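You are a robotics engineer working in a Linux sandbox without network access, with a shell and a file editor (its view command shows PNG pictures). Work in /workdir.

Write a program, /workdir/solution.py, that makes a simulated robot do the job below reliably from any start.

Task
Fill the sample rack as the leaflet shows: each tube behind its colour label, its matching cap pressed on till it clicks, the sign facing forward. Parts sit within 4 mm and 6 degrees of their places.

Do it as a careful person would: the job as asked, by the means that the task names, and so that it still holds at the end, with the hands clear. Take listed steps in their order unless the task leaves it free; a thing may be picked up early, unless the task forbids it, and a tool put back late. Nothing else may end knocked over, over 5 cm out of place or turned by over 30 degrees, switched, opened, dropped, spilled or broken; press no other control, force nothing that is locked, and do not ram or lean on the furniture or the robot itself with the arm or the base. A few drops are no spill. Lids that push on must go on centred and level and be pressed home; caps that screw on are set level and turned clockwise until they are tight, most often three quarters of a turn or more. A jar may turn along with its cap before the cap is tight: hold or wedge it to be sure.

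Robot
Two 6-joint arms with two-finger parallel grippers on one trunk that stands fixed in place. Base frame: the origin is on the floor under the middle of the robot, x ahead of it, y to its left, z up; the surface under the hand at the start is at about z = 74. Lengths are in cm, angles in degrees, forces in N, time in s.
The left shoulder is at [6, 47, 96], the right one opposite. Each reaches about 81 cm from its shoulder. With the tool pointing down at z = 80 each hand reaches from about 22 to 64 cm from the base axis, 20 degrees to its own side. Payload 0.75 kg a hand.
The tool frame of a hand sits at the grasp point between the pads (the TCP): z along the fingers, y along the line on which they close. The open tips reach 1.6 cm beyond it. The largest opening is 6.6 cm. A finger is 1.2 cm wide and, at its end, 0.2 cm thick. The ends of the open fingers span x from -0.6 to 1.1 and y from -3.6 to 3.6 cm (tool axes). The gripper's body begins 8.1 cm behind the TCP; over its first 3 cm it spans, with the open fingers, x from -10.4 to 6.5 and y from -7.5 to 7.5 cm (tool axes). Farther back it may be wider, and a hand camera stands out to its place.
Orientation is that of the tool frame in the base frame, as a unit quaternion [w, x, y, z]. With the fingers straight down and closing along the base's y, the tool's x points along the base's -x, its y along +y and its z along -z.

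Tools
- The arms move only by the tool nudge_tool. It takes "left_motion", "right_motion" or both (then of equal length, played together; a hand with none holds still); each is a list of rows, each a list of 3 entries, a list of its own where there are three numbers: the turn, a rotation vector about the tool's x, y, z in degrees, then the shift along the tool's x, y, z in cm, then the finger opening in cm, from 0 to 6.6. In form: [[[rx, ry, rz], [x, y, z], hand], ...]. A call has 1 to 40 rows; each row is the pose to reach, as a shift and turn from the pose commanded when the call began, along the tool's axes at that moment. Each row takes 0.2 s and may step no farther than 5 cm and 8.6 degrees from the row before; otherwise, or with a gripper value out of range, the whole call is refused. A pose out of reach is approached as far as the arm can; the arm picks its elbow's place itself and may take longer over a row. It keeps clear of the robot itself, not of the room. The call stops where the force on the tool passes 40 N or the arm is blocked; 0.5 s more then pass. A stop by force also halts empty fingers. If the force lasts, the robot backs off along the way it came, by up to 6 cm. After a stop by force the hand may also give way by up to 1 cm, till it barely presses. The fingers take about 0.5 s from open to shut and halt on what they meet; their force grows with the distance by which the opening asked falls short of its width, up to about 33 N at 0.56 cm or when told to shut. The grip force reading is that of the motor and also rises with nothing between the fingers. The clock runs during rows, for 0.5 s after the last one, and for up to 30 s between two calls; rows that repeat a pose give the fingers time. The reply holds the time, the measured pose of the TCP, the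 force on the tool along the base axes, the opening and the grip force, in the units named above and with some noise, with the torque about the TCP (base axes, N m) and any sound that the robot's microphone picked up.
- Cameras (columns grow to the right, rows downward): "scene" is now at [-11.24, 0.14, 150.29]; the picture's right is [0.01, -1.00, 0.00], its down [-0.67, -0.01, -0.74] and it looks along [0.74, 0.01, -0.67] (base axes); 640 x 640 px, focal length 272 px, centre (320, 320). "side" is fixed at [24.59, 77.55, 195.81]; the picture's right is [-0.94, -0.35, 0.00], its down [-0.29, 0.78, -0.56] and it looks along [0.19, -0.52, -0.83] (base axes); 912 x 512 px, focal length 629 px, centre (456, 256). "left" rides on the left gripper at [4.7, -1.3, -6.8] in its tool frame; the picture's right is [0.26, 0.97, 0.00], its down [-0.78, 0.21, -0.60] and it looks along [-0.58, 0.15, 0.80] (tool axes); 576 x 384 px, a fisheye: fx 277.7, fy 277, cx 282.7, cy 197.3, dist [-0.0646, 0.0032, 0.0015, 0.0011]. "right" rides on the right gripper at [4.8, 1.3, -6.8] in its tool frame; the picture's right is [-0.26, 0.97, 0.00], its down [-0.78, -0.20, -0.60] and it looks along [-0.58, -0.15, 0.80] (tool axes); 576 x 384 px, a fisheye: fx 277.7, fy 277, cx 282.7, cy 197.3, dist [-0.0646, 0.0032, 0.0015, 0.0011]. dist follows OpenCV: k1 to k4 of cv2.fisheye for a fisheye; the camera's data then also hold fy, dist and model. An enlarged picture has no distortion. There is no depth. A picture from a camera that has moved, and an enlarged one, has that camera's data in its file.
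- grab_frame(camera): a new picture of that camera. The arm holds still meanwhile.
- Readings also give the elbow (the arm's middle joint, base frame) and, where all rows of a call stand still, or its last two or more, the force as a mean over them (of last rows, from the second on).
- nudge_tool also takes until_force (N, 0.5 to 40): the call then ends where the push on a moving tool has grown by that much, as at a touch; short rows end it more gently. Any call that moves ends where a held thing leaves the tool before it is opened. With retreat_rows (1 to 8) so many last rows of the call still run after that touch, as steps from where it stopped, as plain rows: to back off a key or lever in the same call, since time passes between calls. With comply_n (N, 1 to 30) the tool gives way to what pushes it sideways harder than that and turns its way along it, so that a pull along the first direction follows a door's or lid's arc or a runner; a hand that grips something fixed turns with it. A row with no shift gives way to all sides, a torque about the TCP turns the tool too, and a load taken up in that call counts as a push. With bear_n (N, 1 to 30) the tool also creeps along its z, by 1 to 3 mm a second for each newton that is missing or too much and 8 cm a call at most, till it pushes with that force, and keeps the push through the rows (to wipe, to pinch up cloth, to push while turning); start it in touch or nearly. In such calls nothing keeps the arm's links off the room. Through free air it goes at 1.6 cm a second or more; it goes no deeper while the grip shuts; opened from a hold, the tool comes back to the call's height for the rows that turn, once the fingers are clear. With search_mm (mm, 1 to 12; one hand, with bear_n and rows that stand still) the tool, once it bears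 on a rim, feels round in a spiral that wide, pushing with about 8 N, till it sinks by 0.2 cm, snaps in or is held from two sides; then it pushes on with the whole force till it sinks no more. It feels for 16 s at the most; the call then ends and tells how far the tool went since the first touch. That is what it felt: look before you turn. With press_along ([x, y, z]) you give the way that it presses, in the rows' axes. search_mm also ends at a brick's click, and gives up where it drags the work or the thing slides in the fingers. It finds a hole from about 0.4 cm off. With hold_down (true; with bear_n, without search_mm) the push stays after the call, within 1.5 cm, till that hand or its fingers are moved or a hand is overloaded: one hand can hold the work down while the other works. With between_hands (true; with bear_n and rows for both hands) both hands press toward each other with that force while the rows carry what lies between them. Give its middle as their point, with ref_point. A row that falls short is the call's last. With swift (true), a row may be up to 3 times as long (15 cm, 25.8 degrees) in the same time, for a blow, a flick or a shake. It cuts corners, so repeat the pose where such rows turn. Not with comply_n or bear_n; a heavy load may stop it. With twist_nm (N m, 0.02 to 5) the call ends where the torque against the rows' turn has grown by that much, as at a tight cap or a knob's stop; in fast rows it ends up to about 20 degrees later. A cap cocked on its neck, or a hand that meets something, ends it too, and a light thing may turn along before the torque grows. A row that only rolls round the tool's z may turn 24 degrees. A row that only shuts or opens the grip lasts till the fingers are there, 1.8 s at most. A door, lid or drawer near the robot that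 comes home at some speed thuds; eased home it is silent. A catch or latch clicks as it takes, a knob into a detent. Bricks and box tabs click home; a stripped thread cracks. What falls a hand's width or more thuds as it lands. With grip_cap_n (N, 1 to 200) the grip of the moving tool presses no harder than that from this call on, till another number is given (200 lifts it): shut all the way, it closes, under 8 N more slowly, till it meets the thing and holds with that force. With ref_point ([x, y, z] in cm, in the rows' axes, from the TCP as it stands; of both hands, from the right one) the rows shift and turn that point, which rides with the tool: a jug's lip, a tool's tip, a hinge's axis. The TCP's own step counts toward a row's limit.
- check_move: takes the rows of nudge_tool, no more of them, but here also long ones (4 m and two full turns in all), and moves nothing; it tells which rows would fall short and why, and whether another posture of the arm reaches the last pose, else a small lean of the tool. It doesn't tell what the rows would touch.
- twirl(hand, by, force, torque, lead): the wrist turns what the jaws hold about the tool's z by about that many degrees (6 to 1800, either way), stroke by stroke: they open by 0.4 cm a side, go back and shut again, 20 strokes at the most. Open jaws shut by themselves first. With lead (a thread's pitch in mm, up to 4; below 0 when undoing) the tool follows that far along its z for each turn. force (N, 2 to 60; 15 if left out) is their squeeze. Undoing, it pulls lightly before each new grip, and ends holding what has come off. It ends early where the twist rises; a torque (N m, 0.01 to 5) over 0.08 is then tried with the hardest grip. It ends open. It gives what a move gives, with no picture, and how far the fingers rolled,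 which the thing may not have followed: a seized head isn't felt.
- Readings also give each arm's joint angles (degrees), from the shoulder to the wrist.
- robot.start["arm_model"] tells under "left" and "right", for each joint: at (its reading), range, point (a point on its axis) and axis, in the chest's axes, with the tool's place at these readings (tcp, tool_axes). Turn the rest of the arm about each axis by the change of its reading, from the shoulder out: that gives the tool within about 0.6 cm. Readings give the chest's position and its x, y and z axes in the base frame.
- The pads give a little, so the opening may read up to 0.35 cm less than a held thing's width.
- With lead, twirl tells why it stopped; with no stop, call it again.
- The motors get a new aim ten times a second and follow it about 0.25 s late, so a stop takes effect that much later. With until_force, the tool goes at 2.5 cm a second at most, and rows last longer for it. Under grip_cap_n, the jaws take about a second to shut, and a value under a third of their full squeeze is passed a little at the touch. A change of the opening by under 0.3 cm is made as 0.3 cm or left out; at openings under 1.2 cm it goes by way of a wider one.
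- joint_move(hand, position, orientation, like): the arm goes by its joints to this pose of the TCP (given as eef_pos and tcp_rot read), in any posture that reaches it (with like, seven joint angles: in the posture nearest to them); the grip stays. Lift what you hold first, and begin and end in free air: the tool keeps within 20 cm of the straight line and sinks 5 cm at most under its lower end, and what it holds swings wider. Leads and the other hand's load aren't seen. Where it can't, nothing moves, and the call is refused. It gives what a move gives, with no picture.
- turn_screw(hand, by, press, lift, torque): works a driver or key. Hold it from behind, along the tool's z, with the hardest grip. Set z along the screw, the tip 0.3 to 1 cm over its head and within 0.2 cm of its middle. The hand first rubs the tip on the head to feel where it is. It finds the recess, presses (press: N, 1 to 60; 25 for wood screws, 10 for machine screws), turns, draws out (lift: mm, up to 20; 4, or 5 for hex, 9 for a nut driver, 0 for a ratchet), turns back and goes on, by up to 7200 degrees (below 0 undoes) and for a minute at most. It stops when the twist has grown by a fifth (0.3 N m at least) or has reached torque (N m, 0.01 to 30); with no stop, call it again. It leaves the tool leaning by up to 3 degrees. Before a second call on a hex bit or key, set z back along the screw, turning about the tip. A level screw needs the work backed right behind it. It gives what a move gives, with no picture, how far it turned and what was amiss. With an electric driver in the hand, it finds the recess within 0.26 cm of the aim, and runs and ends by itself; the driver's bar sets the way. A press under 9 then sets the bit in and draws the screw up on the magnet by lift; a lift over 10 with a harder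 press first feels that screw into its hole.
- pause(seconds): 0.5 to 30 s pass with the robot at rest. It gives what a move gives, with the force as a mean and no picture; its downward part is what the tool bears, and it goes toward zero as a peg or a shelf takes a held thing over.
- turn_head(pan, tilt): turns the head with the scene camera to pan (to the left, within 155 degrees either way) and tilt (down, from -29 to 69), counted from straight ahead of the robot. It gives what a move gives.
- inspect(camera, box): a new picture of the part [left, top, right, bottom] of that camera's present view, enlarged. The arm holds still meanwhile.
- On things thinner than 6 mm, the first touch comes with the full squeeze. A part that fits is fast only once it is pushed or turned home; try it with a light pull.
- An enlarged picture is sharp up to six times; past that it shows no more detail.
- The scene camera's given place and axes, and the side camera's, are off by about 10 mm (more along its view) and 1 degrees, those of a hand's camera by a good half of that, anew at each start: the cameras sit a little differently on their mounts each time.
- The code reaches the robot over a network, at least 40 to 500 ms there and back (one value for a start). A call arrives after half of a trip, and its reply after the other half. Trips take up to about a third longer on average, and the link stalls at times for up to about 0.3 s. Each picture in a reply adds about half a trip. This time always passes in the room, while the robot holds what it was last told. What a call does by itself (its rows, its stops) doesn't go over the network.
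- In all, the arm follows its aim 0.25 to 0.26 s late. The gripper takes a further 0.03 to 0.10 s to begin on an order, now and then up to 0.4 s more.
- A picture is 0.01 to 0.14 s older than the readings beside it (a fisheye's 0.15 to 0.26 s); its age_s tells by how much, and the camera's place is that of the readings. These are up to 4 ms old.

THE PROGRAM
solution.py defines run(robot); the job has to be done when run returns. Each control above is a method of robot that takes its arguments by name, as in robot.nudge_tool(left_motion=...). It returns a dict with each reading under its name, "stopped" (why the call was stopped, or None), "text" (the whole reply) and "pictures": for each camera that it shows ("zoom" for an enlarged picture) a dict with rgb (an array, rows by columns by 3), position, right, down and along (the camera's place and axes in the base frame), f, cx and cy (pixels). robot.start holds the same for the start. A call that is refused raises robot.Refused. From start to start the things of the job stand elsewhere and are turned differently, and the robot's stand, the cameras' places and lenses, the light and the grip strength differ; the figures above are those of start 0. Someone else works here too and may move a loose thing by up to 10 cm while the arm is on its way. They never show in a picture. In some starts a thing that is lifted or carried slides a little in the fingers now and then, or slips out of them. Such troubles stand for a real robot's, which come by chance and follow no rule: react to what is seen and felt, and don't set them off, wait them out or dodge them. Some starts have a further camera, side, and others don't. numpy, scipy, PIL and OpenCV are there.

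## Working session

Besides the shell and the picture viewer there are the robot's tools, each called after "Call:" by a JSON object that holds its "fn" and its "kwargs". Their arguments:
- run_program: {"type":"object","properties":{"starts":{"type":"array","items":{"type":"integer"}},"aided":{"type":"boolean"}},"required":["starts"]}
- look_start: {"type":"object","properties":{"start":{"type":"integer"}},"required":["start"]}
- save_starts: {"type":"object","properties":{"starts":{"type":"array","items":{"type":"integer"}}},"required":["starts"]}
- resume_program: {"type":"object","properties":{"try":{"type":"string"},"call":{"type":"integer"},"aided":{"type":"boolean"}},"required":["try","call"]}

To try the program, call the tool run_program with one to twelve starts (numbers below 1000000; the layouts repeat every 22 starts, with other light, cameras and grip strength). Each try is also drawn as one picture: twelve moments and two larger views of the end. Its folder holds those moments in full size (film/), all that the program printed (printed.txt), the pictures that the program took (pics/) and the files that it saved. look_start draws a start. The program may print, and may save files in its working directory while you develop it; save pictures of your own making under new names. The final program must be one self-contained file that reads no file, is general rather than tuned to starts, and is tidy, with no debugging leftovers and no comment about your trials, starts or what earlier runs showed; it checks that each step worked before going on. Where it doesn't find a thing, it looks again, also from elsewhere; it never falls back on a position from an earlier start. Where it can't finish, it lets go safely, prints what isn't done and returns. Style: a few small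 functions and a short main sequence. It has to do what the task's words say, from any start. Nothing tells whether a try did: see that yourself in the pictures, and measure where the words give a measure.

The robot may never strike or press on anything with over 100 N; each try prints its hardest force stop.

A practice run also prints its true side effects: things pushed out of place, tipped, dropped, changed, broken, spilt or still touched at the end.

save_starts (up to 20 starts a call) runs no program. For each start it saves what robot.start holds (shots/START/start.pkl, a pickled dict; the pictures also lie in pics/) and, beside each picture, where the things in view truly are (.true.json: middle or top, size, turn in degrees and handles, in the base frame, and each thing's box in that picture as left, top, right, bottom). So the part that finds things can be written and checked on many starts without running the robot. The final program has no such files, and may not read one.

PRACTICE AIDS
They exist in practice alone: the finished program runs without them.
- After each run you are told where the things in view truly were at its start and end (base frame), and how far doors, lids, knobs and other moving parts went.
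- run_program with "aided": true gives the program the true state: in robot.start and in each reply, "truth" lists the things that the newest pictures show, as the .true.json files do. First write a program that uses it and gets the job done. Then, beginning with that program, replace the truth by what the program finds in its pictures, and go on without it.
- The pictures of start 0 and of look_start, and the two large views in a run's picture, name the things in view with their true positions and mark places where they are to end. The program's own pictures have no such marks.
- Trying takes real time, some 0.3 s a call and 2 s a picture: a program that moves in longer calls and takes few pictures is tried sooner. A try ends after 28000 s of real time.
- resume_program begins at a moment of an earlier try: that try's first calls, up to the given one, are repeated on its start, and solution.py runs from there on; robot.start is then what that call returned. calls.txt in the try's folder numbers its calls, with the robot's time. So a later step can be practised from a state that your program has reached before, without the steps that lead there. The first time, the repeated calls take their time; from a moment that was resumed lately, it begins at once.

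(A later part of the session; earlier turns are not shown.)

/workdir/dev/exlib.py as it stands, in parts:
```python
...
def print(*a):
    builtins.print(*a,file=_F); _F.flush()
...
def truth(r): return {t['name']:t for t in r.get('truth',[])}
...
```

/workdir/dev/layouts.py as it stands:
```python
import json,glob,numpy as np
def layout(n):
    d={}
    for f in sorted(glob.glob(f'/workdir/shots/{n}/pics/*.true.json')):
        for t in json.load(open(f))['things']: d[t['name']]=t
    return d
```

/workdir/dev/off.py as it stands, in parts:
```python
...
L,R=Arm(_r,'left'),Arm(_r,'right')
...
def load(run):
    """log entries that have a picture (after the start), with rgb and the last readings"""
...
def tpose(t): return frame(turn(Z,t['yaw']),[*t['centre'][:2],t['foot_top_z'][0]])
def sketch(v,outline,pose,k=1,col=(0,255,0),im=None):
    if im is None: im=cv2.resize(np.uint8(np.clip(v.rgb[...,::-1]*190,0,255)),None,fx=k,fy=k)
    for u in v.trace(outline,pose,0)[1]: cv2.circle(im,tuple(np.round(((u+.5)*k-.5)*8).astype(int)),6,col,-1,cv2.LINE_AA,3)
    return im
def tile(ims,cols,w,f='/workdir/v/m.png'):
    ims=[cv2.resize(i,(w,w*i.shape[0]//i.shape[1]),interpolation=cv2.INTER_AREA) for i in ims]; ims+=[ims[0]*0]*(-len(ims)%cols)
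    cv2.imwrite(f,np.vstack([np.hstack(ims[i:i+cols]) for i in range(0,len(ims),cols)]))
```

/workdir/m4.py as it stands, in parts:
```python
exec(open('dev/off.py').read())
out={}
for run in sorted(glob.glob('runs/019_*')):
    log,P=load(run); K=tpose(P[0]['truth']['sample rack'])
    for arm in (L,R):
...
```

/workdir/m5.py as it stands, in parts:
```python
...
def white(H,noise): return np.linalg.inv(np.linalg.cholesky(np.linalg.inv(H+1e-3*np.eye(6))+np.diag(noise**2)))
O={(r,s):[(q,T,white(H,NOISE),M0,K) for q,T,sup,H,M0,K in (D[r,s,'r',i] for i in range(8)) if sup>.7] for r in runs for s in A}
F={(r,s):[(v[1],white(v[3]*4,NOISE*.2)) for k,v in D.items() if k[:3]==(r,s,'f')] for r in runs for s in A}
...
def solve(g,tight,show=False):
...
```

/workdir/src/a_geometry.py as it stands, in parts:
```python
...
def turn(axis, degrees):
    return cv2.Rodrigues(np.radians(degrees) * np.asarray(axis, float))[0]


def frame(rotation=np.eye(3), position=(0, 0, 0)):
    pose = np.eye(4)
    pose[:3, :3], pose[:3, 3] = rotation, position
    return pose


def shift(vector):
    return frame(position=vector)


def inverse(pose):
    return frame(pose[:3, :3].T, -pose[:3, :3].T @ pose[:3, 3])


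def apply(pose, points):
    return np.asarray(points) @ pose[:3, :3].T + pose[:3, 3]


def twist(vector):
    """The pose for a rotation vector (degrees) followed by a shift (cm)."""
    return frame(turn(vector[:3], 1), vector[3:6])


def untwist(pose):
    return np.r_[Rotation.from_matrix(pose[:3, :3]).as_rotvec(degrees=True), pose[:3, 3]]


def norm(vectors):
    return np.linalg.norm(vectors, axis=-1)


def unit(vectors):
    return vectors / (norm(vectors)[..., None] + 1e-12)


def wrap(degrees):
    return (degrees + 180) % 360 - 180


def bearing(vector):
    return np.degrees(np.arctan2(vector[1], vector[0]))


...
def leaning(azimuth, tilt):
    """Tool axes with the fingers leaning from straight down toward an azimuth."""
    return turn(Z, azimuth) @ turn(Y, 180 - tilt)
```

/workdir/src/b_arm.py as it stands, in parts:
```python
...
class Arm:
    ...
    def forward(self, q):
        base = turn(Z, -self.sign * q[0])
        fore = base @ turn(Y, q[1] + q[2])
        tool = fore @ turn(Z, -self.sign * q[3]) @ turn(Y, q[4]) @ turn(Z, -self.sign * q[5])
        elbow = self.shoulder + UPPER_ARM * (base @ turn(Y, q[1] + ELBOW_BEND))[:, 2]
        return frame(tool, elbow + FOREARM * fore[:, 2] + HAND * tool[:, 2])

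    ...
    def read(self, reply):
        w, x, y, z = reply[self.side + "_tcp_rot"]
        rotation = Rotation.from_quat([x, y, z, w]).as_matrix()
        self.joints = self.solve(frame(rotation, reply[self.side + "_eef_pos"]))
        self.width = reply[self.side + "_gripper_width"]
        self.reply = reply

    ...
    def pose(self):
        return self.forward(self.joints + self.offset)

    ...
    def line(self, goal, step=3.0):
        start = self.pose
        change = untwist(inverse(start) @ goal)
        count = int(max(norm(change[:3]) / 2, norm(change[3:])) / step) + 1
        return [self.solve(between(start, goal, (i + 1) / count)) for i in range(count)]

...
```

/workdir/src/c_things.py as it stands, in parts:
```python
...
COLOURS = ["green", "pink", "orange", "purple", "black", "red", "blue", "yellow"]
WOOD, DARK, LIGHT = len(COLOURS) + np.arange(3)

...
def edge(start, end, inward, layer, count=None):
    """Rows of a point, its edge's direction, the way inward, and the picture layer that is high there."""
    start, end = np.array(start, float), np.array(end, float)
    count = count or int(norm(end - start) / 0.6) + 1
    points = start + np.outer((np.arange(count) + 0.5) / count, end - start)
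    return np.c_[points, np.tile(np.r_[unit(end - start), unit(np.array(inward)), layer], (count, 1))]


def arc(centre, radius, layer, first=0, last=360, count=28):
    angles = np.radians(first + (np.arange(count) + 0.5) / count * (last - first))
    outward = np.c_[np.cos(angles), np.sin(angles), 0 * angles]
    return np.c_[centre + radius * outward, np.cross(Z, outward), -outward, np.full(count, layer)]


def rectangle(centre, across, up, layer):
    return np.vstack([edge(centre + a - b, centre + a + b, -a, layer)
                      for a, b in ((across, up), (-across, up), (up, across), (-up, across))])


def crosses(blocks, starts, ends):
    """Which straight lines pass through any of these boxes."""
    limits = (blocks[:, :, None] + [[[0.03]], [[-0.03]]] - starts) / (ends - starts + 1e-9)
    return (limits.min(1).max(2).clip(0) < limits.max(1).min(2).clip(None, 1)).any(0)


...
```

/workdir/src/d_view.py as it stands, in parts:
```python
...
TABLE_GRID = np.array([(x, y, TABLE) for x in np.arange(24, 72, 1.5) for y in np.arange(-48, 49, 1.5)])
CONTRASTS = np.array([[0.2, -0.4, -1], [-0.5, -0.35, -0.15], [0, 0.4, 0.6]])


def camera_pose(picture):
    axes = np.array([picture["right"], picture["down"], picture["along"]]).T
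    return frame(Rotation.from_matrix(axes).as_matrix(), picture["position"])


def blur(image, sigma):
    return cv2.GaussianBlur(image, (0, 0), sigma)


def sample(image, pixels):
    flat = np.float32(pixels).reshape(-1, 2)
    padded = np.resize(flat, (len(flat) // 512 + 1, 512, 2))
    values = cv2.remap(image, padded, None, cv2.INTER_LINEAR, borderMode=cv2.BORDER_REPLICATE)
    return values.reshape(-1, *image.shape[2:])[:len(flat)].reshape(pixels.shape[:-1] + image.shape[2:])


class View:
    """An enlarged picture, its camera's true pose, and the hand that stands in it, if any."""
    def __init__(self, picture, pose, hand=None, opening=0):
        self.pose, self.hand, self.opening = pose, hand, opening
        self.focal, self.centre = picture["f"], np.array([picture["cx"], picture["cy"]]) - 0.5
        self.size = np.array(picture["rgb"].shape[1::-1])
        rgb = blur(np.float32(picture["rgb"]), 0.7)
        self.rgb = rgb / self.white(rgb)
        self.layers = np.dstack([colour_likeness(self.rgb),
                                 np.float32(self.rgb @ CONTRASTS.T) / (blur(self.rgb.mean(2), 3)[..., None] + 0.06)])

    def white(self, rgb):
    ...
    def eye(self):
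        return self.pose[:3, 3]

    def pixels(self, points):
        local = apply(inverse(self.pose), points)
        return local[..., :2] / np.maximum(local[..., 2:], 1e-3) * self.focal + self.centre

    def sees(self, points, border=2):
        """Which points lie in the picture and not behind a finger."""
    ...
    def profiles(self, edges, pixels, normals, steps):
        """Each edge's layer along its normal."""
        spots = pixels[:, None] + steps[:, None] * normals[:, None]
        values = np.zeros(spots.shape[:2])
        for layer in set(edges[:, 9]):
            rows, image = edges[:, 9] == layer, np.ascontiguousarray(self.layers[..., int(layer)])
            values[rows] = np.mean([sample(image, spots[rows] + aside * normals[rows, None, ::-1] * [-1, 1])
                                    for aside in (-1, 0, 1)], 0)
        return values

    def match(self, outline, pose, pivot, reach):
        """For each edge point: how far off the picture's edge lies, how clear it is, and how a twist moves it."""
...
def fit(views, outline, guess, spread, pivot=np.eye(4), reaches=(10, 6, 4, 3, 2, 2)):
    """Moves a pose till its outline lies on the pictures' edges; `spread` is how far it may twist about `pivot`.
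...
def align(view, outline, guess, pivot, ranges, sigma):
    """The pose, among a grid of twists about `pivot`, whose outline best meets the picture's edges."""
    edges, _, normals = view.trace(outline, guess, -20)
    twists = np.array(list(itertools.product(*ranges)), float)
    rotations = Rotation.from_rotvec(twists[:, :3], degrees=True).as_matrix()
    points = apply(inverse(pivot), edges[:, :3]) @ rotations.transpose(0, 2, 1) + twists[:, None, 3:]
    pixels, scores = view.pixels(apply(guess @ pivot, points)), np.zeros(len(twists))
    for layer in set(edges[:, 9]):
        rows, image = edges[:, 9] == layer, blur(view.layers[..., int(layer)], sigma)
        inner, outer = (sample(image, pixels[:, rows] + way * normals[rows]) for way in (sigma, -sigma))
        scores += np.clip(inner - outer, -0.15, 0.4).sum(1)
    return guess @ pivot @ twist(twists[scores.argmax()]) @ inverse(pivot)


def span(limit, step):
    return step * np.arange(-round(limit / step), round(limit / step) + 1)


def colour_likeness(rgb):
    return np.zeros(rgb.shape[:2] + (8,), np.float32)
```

```bash
cd /workdir && cat > m7.py <<'EOF'
exec(open('m5.py').read().split('def true')[0])
def res(x,run,tight,mode):
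    out=[x[:24]/np.tile([1.5,.3,.3,3,2,2,.5,.5,.5,.35,.4,.8],2),x[24:27]*([3,20,20] if tight else 0),x[27:]/1.5]
    for i,s in enumerate(A):
        dq,mount,e=x[12*i:12*i+6],x[12*i+6:12*i+12],x[27+6*i:33+6*i]
        for q,T,W,M0,K in O[run,s]:
            P=A[s].forward(q+dq+(e*np.radians(q-[40,20,80,0,50,0]) if mode=='gain' else 0))
            if mode=='base': P=shift(A[s].shoulder)@twist(e*[.3,.3,0,.3,.3,.3])@shift(-A[s].shoulder)@P
            if mode=='chest': P=frame(turn(Z,x[27]))@P
            out.append(W@untwist(inverse(P@M0@twist(mount)@T)@K@twist([0,0,*x[24:27],0])))
        for m,W in F[run,s]: out.append(W@untwist(m@inverse(M0@twist(mount))))
    return np.concatenate(out)
for run in [runs[i] for i in (0,1,2,5,8,9)]:
    for tight,mode in ((0,''),(1,''),(1,'gain'),(1,'base'),(0,'gain')):
        r=least_squares(res,np.zeros(39),args=(run,tight,mode),loss='soft_l1',f_scale=1.5,ftol=1e-4); x=r.x
        print(run[-7:],tight,mode.ljust(5),round(r.cost,1),x[[0,12]],x[24:27],x[27:] if mode else '')
EOF
time python3 m7.py
```

```text
_start0 0       82.0 [-1.94 -0.69] [ 1.1  -0.37 -0.45] 
_start0 1       101.8 [-1.85 -0.8 ] [ 0.93 -0.2  -0.37] 
_start0 1 gain  86.9 [-1.95 -1.02] [ 0.81 -0.05 -0.11] [-0.61 -0.52 -0.29  0.29 -0.3  -0.08 -0.16  0.1  -0.1   0.03 -0.3   0.07]
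_start0 1 base  75.4 [-1.48 -1.18] [ 0.53  0.   -0.  ] [-0.68 -1.66 -0.    2.31  0.38 -0.58 -0.5  -0.65 -0.   -0.38  0.56 -1.42]
_start0 0 gain  75.6 [-2.05 -0.68] [ 1.1  -0.42 -0.38] [-0.18 -0.01 -0.05  0.15 -0.03 -0.04 -0.24  0.03 -0.13  0.05 -0.34  0.06]
_start1 0       40.5 [1.5  0.33] [-1.16  0.14 -0.93] 
_start1 1       68.2 [1.47 0.47] [-1.    0.06 -0.75] 
_start1 1 gain  49.0 [1.28 0.77] [-0.79 -0.01 -0.35] [ 0.53  0.05 -0.21 -0.37 -0.07  0.13 -0.13 -0.26 -0.03 -0.25 -0.01 -0.1 ]
_start1 1 base  35.5 [0.59 1.02] [-0.36  0.   -0.  ] [ 0.18  1.28  0.   -2.81  0.06 -0.11 -0.62  1.18 -0.    1.47  0.69  0.24]
_start1 0 gain  29.2 [1.58 0.45] [-1.18 -0.03 -0.89] [ 0.12 -0.36 -0.44 -0.22 -0.33  0.04  0.18  0.02  0.04 -0.33  0.1  -0.01]
start10 0       65.1 [0.23 1.45] [ 0.82 -0.86 -0.12] 
start10 1       90.5 [0.28 1.37] [ 0.7  -0.75 -0.08] 
start10 1 gain  74.5 [0.3  1.23] [ 0.64 -0.58 -0.01] [-0.47 -0.29 -0.15 -0.03 -0.03 -0.14 -0.1  -0.35 -0.32 -0.36 -0.38 -0.  ]
start10 1 base  54.1 [0.74 0.56] [ 0.23 -0.    0.  ] [ 0.89  0.66 -0.    2.17 -1.26  0.42 -0.52  0.19  0.   -1.74 -0.13 -2.01]
start10 0 gain  49.0 [-0.02  1.55] [ 1.03 -1.11  0.03] [-0.08  0.15  0.   -0.04  0.12  0.01 -0.5  -0.74 -0.52 -0.28 -0.6  -0.06]
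start17 0       94.9 [ 1.49 -2.43] [-1.4   0.91 -0.08] 
start17 1       121.5 [ 1.4  -2.26] [-1.19  0.7  -0.03] 
start17 1 gain  96.2 [ 1.04 -1.86] [-0.81  0.12  0.02] [ 0.77  1.15  0.67 -0.14  0.56  0.05 -0.71 -0.55 -0.19  0.18  0.05 -0.34]
start17 1 base  85.6 [ 0.76 -1.48] [-0.37  0.    0.  ] [ 0.54 -3.14 -0.   -3.26  0.34 -1.81  0.51 -1.65 -0.    1.99  0.11 -0.98]
start17 0 gain  83.2 [ 1.33 -2.31] [-1.29  0.72  0.05] [ 0.28  0.77  0.55 -0.03  0.35 -0.04 -0.39 -0.2  -0.07  0.09  0.15 -0.24]
_start5 0       65.7 [ 0.81 -0.91] [-0.34  0.61  0.22] 
_start5 1       82.3 [ 0.78 -0.71] [-0.18  0.43  0.09] 
_start5 1 gain  70.4 [ 0.54 -0.52] [-0.02  0.08  0.09] [ 0.36  0.72  0.35 -0.07  0.26  0.16 -0.34 -0.23 -0.05  0.12 -0.14 -0.11]
_start5 1 base  52.8 [ 0.3  -0.52] [0.01 0.   0.01] [-0.15 -0.47  0.   -1.92  0.45 -1.51 -0.23 -2.15 -0.    0.14  1.11 -1.55]
_start5 0 gain  59.6 [ 0.7  -0.96] [-0.32  0.52  0.35] [-0.12  0.29  0.18  0.08  0.06  0.1  -0.24 -0.1   0.01  0.09 -0.05 -0.08]
_start9 0       50.8 [0.28 0.93] [ 0.37 -0.6   0.14] 
_start9 1       67.4 [0.38 0.93] [ 0.28 -0.5   0.08] 
_start9 1 gain  59.3 [0.62 0.74] [ 0.01 -0.14  0.07] [-0.29 -0.32 -0.16  0.12 -0.18  0.03  0.37  0.53  0.27 -0.11  0.3   0.02]
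_start9 1 base  38.5 [0.26 0.4 ] [-0.06 -0.01  0.01] [ 0.48 -0.04  0.   -0.41 -1.85 -0.93 -0.39 -1.3   0.   -2.26 -0.15 -0.6 ]
_start9 0 gain  48.1 [0.21 0.85] [ 0.26 -0.57  0.25] [-0.16 -0.21 -0.13  0.08 -0.13  0.08 -0.06  0.03  0.08 -0.03  0.07 -0.08]
real	1m11.187s
user	1m11.197s
sys	0m0.082s
```

```bash
cd /workdir && cat > m8.py <<'EOF'
exec(open('dev/off.py').read())
D=pickle.load(open('cal.pkl','rb')); S={}; VS=[]; rng=np.random.default_rng(0)
for run in sorted(glob.glob('runs/019_*')):
    log,P=load(run); truth=P[-1]['truth']; K=tpose(truth['sample rack']); views=[]
    v=View(P[3]['pic'],camera_pose(P[3]['pic'])); piv=inverse(K)@v.pose
    T=align(v,rack_outline,K,piv,[span(3,.2),span(3,.2),[0],[0],[0],[0]],2); T,s,H=fit([v],rack_outline,T,[1,1,1,1,1,1.5],piv)
    fix=K@inverse(T); print(run[-7:],round(s,2),untwist(inverse(v.pose)@fix@v.pose),end=' ')
    views+=[('scene',View(p['pic'],fix@camera_pose(p['pic']))) for p in P[1:4]]
    for side in ('left','right'):
        Q=[p for p in P if p['camera']==side and p['call']=='inspect'][3:]
        for i,p in enumerate(Q):
            q,T,sup,H,M0,_=D[run,side,'r',i]; cam=K@inverse(T); m=[v[1] for k,v in D.items() if k[:3]==(run,side,'f')][-1]
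            if sup>.8: views.append((side,View(p['pic'],cam,cam@inverse(m),6.6)))
        W=np.array([v.white(blur(np.float32(p['pic']['rgb']),.7)) for p in Q[:1] for s_,v in views[-1:]]); 
    print()
    for side,v in views:
        tubes=np.array([[np.array(t['centre'])-[1.6,1.6,5],np.array(t['centre'])+[1.6,1.6,5]] for n,t in truth.items() if 'button' in n])
        for n,t in truth.items():
            c=np.array(t['centre']); d=unit((v.eye-c)*[1,1,0]); s=np.cross(Z,d)
            if 'button' in n: pts=c+np.outer(rng.uniform(-3.8,4.2,12),Z)+np.outer(rng.uniform(-.7,.7,12),s)
            elif 'cap' in n: pts=c+np.outer(rng.uniform(-.5,.5,12),Z)+np.outer(rng.uniform(-1,1,12),s)+np.outer(rng.uniform(-.6,.6,12),d)
            elif 'rack' in n: pts=apply(K,np.c_[rng.uniform(-14,14,30),rng.uniform(-7,7,30),rng.uniform(0,3,30)])
            else:
                for nm,z0,z1 in (('navy',5.5,9),('cream',2.5,4.3)):
                    pts=apply(tpose(t),np.c_[rng.uniform(-9,9,12),np.zeros(12),rng.uniform(z0,z1,12)])
                    ok=v.sees(pts)&~crosses(RACK_BLOCKS,apply(inverse(K),pts),apply(inverse(K),v.eye))&~crosses(tubes,pts,v.eye)
                    if ok.any(): S.setdefault(nm,[]).append(sample(v.rgb,v.pixels(pts[ok])))
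                continue
            others=tubes[norm(tubes.mean(1)-c)>.5]
            ok=v.sees(pts)&~crosses(others,pts,v.eye)
            if 'rack' not in n: ok&=~crosses(RACK_BLOCKS,apply(inverse(K),pts),apply(inverse(K),v.eye))
            if ok.any(): S.setdefault(n,[]).append(sample(v.rgb,v.pixels(pts[ok])))
        ok=v.sees(TABLE_GRID); S.setdefault('table',[]).append(sample(v.rgb,v.pixels(rng.permutation(TABLE_GRID[ok])[:20])))
    VS.append((run,[(s,v.pose,v.hand) for s,v in views]))
S={k:np.vstack(v) for k,v in S.items()}; pickle.dump(S,open('col.pkl','wb'))
im=np.full((700,1500,3),255,np.uint8)
for k,v in S.items():
    print(k,len(v),np.median(v,0))
    for c in v[rng.permutation(len(v))[:500]]:
        hi,lo=c.max(),c.min(); h=np.degrees(np.arctan2(np.sqrt(3)*(c[1]-c[2]),2*c[0]-c[1]-c[2])); col=tuple(int(x) for x in np.median(v,0)[::-1]*170)
        x=int((h+150)%360*4.1)
        cv2.circle(im,(x,int(345-(hi-lo)/(hi+.05)*380)),1,col,-1)
        if (hi-lo)/(hi+.05)>.2 or 'black' in k: cv2.circle(im,(x,int(695-hi*230)),1,col,-1)
for h in range(-150,210,30): cv2.putText(im,str(h),(int((h+150)*4.1),12),0,.4,(0,0,0)); cv2.line(im,(int((h+150)*4.1),0),(int((h+150)*4.1),700),(200,200,200))
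for s in (.2,.4,.6,.8): cv2.line(im,(0,int(345-s*380)),(1500,int(345-s*380)),(200,200,200))
for s in (.25,.5,.75,1,1.25): cv2.line(im,(0,int(695-s*230)),(1500,int(695-s*230)),(200,200,200))
cv2.imwrite('v/m.png',im)
EOF
python3 m8.py
```

```text
_start0 0.97 [ 0.26  0.58  0.51 -0.42  2.59 -0.81] 
_start1 1.0 [-0.03  0.42 -0.23  1.25  0.21 -1.39] 
start10 0.97 [ 0.31 -1.01  0.64  0.38  1.64 -1.54] 
start13 1.0 [-0.16 -1.07 -1.34  0.75 -0.09  1.32] 
start16 0.96 [ 0.84  1.17 -0.4  -0.34  0.49  0.03] 
start17 0.97 [-0.44 -0.85  0.67  1.2   1.67 -0.6 ] 
start20 1.0 [ 0.27  0.11 -0.8   0.76 -0.25  0.66] 
_start4 1.0 [-0.52  0.68 -0.39 -0.21 -1.51  0.22] 
_start5 0.99 [ 0.48 -0.05  0.4  -0.53  1.06  1.25] 
_start9 0.94 [-0.09 -0.32 -1.58  1.41  1.15  0.23] 
sample rack 4592 [0.53 0.36 0.25]
black button tube 768 [0.36 0.35 0.34]
blue button tube 1369 [0.39 0.45 0.67]
green button tube 984 [0.37 0.52 0.36]
orange button tube 1481 [0.9  0.51 0.34]
navy 1118 [0.4  0.45 0.59]
cream 972 [1.   0.95 0.85]
red tube cap 914 [0.93 0.36 0.37]
pink tube cap 1061 [1.18 0.81 0.95]
table 3320 [0.88 0.87 0.86]
red button tube 1371 [0.7  0.38 0.37]
yellow button tube 851 [0.94 0.8  0.37]
pink button tube 770 [0.93 0.62 0.71]
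purple button tube 1196 [0.5  0.41 0.59]
black tube cap 1159 [0.34 0.32 0.32]
blue tube cap 373 [0.37 0.51 0.92]
green tube cap 1451 [0.43 0.73 0.45]
yellow tube cap 1307 [1.16 1.01 0.34]
```

View /workdir/v/m.png

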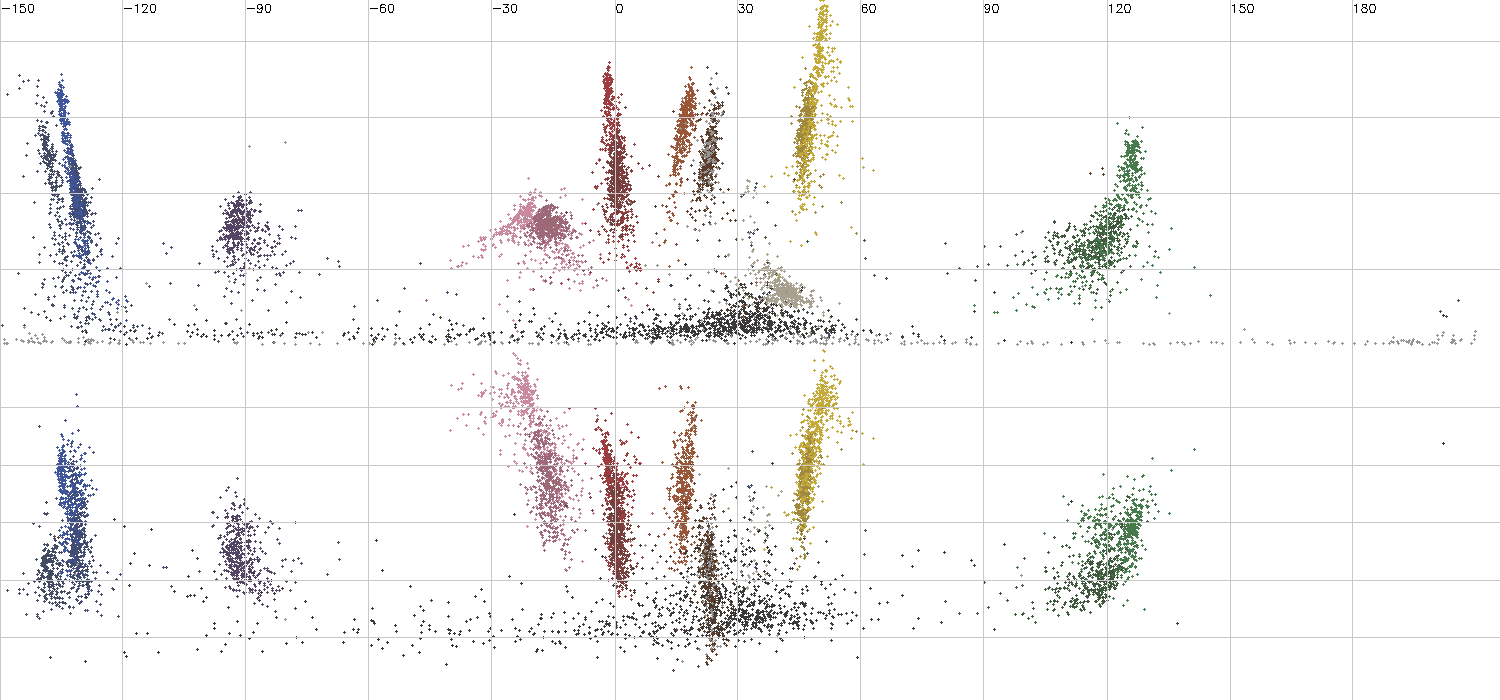

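```bash
cd /workdir && python3 - <<'EOF'
exec(open('dev/off.py').read())
log,P=load('018_start19'); print([(i,p['n']) for i,p in enumerate(P)])
tile([np.ascontiguousarray(P[i]['pic']['rgb'][...,::-1]) for i in (1,2,5,13,14,15,18,19)],4,420)
EOF
```

```text
[(0, 5), (1, 8), (2, 10), (3, 12), (4, 14), (5, 26), (6, 35), (7, 42), (8, 48), (9, 55), (10, 61), (11, 67), (12, 73), (13, 81), (14, 84), (15, 86), (16, 88), (17, 90), (18, 98), (19, 100), (20, 105), (21, 107), (22, 117), (23, 119), (24, 126), (25, 128), (26, 137), (27, 139), (28, 148), (29, 150), (30, 155), (31, 157), (32, 162), (33, 164)]
```

View /workdir/v/m.png

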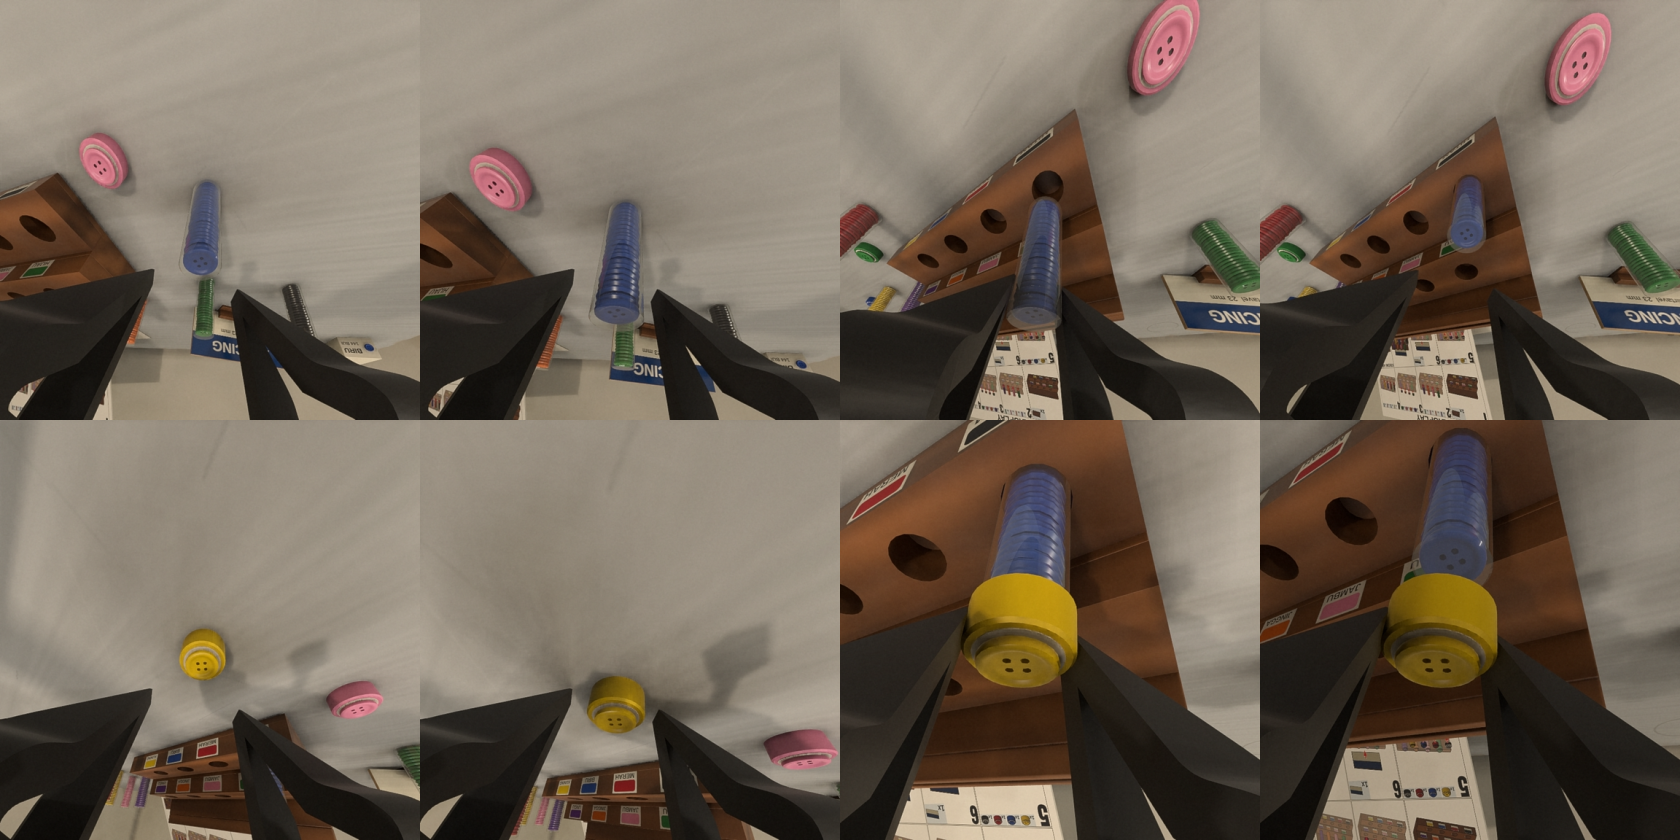

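```bash
cd /workdir && python3 - <<'EOF'
s=open('src/d_view.py').read()
s=s[:s.index('\n\ndef colour_likeness')]
s=s.replace('''def camera_pose''','''def ramp(values, low, high):
    return np.clip((values - low) / (high - low), 0, 1)


def picture_layers(rgb):
    """For a picture balanced on the table: each colour's share, three contrasts, and the bare table."""
    hue, saturation, value = cv2.split(cv2.cvtColor(rgb, cv2.COLOR_RGB2HSV))
    layers = [ramp(abs(wrap(hue - middle)), 1.4 * width, width) * ramp(saturation, 0, full)
              for middle, width, full in HUES]
    layers[COLOURS.index("orange")] *= ramp(hue - 8 * value, 16, 13.5)
    layers[COLOURS.index("black")] = ramp(value, 0.75, 0.35) * ramp(saturation, 0.26, 0.16)
    contrasts = np.float32(rgb @ CONTRASTS.T) / (blur(rgb.mean(2), 3)[..., None] + 0.06)
    return layers + list(cv2.split(contrasts)) + [ramp(value, 0.55, 0.7) * ramp(saturation, 0.13, 0.08)]


def camera_pose''')
s=s.replace('''        self.layers = np.dstack([colour_likeness(self.rgb),
                                 np.float32(self.rgb @ CONTRASTS.T) / (blur(self.rgb.mean(2), 3)[..., None] + 0.06)])
''','''        self.layers = picture_layers(self.rgb)
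''')
s=s.replace("np.ascontiguousarray(self.layers[..., int(layer)])","self.layers[int(layer)]").replace("view.layers[..., int(layer)]","view.layers[int(layer)]")
s=s.replace("CONTRASTS =","HUES = [(120, 25, 0.3), (-24, 14, 0.33), (16, 7, 0.6), (-92, 15, 0.32),\n        (0, 1, 1), (0, 6.5, 0.5), (-134, 14, 0.42), (50, 10, 0.6)]\nCONTRASTS =")
s=s.replace('''    return guess @ pivot @ twist(twists[scores.argmax()]) @ inverse(pivot)''','''    return scores.max(), guess @ pivot @ twist(twists[scores.argmax()]) @ inverse(pivot)''')
s=s.replace('''"""The pose, among a grid of twists about `pivot`, whose outline best meets the picture's edges."""''','''"""Among a grid of twists about `pivot`, the best score of an outline on the picture's edges, and its pose."""''')
open('src/d_view.py','w').write(s)
s=open('src/c_things.py').read()
s=s.replace("WOOD, DARK, LIGHT = len(COLOURS) + np.arange(3)","WOOD, DARK, LIGHT, BARE = len(COLOURS) + np.arange(4)")
s+='''

def sign_outline(eye):
    return rectangle((SIGN_BAND[0] + SIGN_BAND[1]) / 2 * Z - 0.25 * Y, SIGN_BAND[2] * X, (SIGN_BAND[1] - SIGN_BAND[0]) / 2 * Z, COLOURS.index("blue"))


SIGN_BAND = [4.8, 9.5, 10]
SHAPES = {"tube": [(0.2, 9.2, 1.15)], "cap": [(0, 1.35, 1.6), (1.35, 1.9, 1.15)]}


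class Part:
    """A tube or a cap. Its frame sits in the middle of its underside, z along its axis."""

    def __init__(self, colour, kind):
        self.colour, self.kind, self.name = colour, kind, f"{colour} {kind}"
        self.layer, self.pose = COLOURS.index(colour), None
        self.radius, self.height = (1.35, 9.5) if kind == "tube" else (1.6, 1.9)

    def outline(self, eye):
        """The silhouette of its coloured cylinders."""
        pieces = []
        for low, high, radius in SHAPES[self.kind]:
            pieces += [arc(z * Z, radius, self.layer) for z in (low, high)]
            aside = np.degrees(np.arccos(min(radius / (norm(eye[:2]) + 1e-6), 1)))
            for outward in (turn(Z, bearing(eye) + way * aside) @ X for way in (-1, 1)):
                pieces.append(edge(radius * outward + low * Z, radius * outward + high * Z, -outward, self.layer))
        edges = np.vstack(pieces)
        rays = edges[:, :3] - eye
        nearest, free = -rays[:, :2] @ eye[:2] / (norm(rays[:, :2]) ** 2 + 1e-9), True
        for low, high, radius in SHAPES[self.kind]:
            shares = np.sort((np.array([[low], [high]]) - eye[2]) / (rays[:, 2] + 1e-9), 0)
            free &= norm(eye[:2] + np.clip(nearest, *shares)[:, None] * rays[:, :2]) > radius - 0.005
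        return edges[free]
'''
open('src/c_things.py','w').write(s)
EOF
cat > m9.py <<'EOF'
exec(open('dev/off.py').read())
log,P=load('018_start19'); L.read(log[0]); M0=inverse(L.pose)@camera_pose(log[0]['pictures']['left']); off=np.array([1.23,0.59,-0.2,-4.16,0.26,-0.73]); M=M0@twist([0.41,-0.04,0.86,0.1,-0.1,-0.11])
ims=[]
for i,name in ((1,'blue button tube'),(2,'blue button tube'),(5,'blue button tube'),(6,'blue button tube'),(14,'yellow tube cap'),(15,'yellow tube cap'),(17,'yellow tube cap'),(19,'yellow tube cap')):
    p=P[i]; T=L.forward(L.solve(camera_pose(p['pic'])@inverse(M0))+off); v=View(p['pic'],T@M,T,p['reply']['left_gripper_width'])
    part=Part(name.split()[0],'cap' if 'cap' in name else 'tube'); K=tpose(p['truth'][name]); K[:3,:3]=leaning(bearing(T[:3,3]-L.shoulder),180)
    F,s,H=fit([v],part.outline,K,[0,0,0,.5,.5,.5]); m=v.match(part.outline,F,F,3); print(i,untwist(inverse(K)@F)[3:],round(s,2),np.round(np.sqrt(np.diag(np.linalg.inv(H[3:,3:]))),3),np.median(abs(m[:,0])).round(2))
    c=v.pixels(apply(F,[0,0,part.height*.6])).astype(int); h=110 if part.kind=='tube' or i==19 else 60
    ims.append(sketch(v,part.outline,F,3)[3*(c[1]-h):3*(c[1]+h),3*(c[0]-h):3*(c[0]+h)])
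tile(ims,4,400)
EOF
python3 m9.py
```

```text
1 [-0.35  0.22 -0.36] 0.82 [0.04 0.02 0.05] 0.32
2 [-0.19  0.18 -0.23] 0.81 [0.03 0.01 0.02] 0.34
5 [-0.22  0.22 -0.14] 0.47 [0.03 0.02 0.03] 0.93
6 [-0.09  0.24 -0.1 ] 0.52 [0.07 0.02 0.04] 0.81
14 [-0.34 -0.01  0.12] 1.0 [0.04 0.01 0.06] 0.17
15 [-0.15 -0.   -0.12] 0.88 [0.03 0.01 0.03] 0.19
17 [-0.15  0.06  0.03] 0.79 [0.04 0.02 0.03] 0.25
19 [-0.23  0.15 -0.05] 0.47 [0.05 0.02 0.03] 1.21
```

View /workdir/v/m.png

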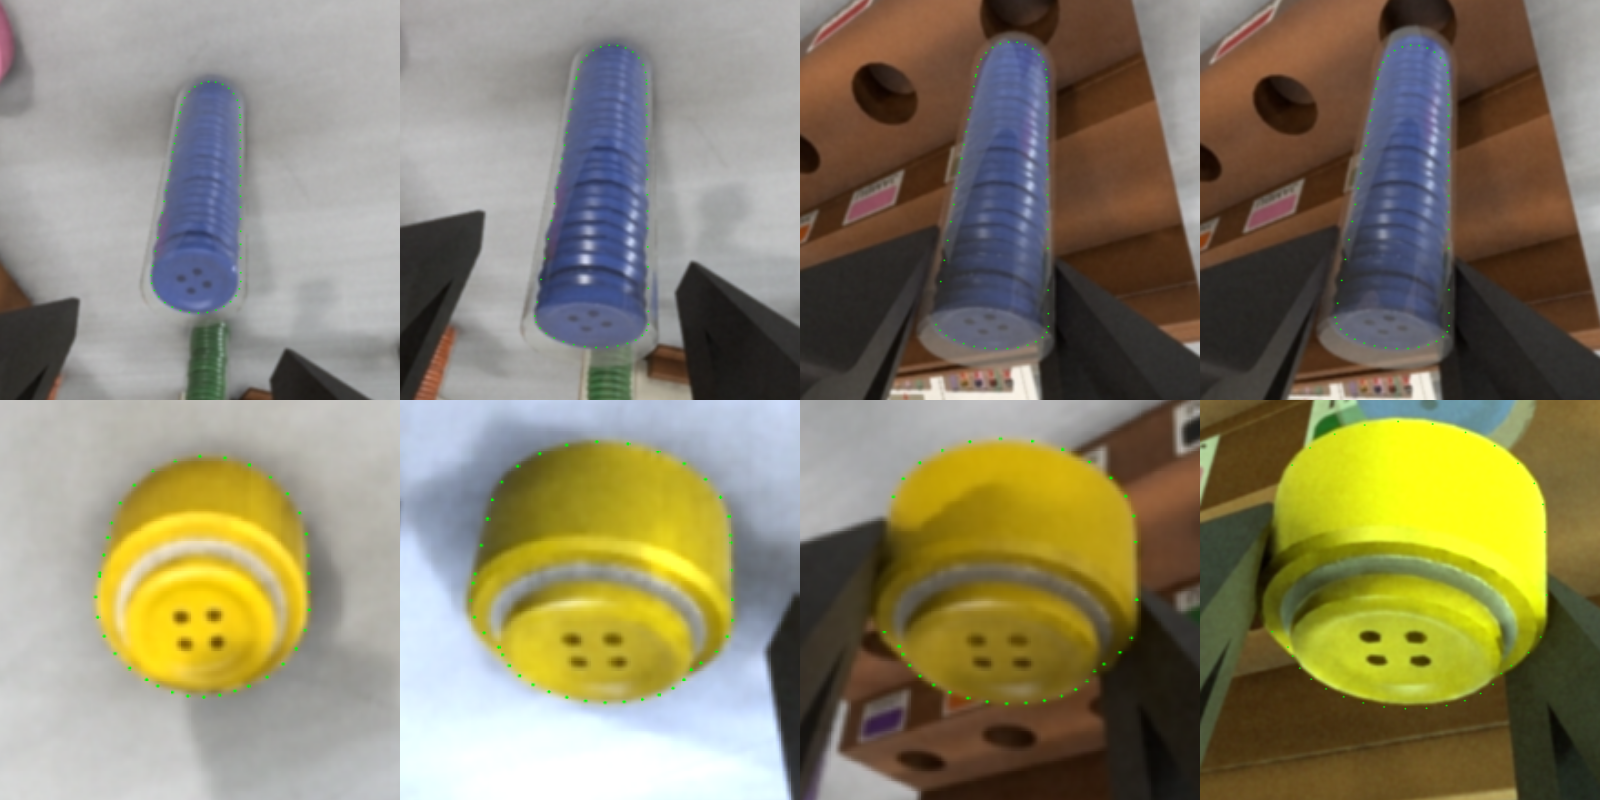

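```bash
cd /workdir && cat > m10.py <<'EOF'
exec(open('dev/off.py').read())
for run in ('019_start0','019_start1','019_start13','018_start19'):
    log,P=load(run); L.read(log[0]); M0=inverse(L.pose)@camera_pose(log[0]['pictures']['left']); o=[]
    for p in P:
        if p['camera']=='left' and p['call']=='inspect':
            c=camera_pose(p['pic']); v=View(p['pic'],c,c@inverse(M0),p['reply']['left_gripper_width']); rgb=np.float32(p['pic']['rgb'])
            o.append(v.white(rgb).astype(int).tolist() if '019' in run else np.percentile(rgb[:120,:200].reshape(-1,3),70,0).astype(int).tolist())
    print(run,o[:20])
    print('  scene',[View(p['pic'],camera_pose(p['pic'])).white(np.float32(p['pic']['rgb'])).astype(int).tolist() for p in P if p['camera']=='scene'])
EOF
python3 m10.py
```

```text
019_start0 [[190, 192, 179], [181, 183, 170], [194, 195, 182], [166, 167, 155], [182, 183, 170], [193, 194, 180], [180, 181, 169], [169, 170, 158], [188, 190, 177], [168, 169, 157], [192, 194, 181]]
  scene [[168, 163, 151], [169, 163, 152], [155, 151, 140], [167, 162, 150]]
019_start1 [[190, 182, 167], [203, 195, 179], [190, 182, 168], [199, 191, 175], [175, 168, 154], [184, 176, 160], [173, 165, 151], [197, 189, 173], [172, 165, 150], [193, 185, 171], [187, 179, 164]]
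  scene [[209, 192, 166], [213, 196, 169], [200, 184, 159], [211, 193, 167]]
019_start13 [[206, 201, 193], [194, 189, 182], [201, 197, 189], [178, 174, 165], [177, 172, 164], [183, 179, 171], [179, 174, 166], [198, 194, 186], [172, 167, 160], [181, 177, 169], [187, 183, 175]]
  scene [[207, 201, 191], [210, 204, 194], [193, 187, 177], [206, 200, 189]]
018_start19 [[171, 161, 147], [163, 153, 139], [172, 162, 147], [177, 167, 152], [171, 161, 146], [167, 157, 142], [171, 161, 146], [183, 172, 157], [174, 164, 149], [181, 171, 155], [171, 161, 146], [175, 165, 150], [171, 161, 147], [158, 149, 135], [154, 144, 130], [164, 154, 139], [131, 125, 114], [136, 124, 111], [107, 84, 75], [121, 105, 94]]
  scene [[161, 152, 136]]
```

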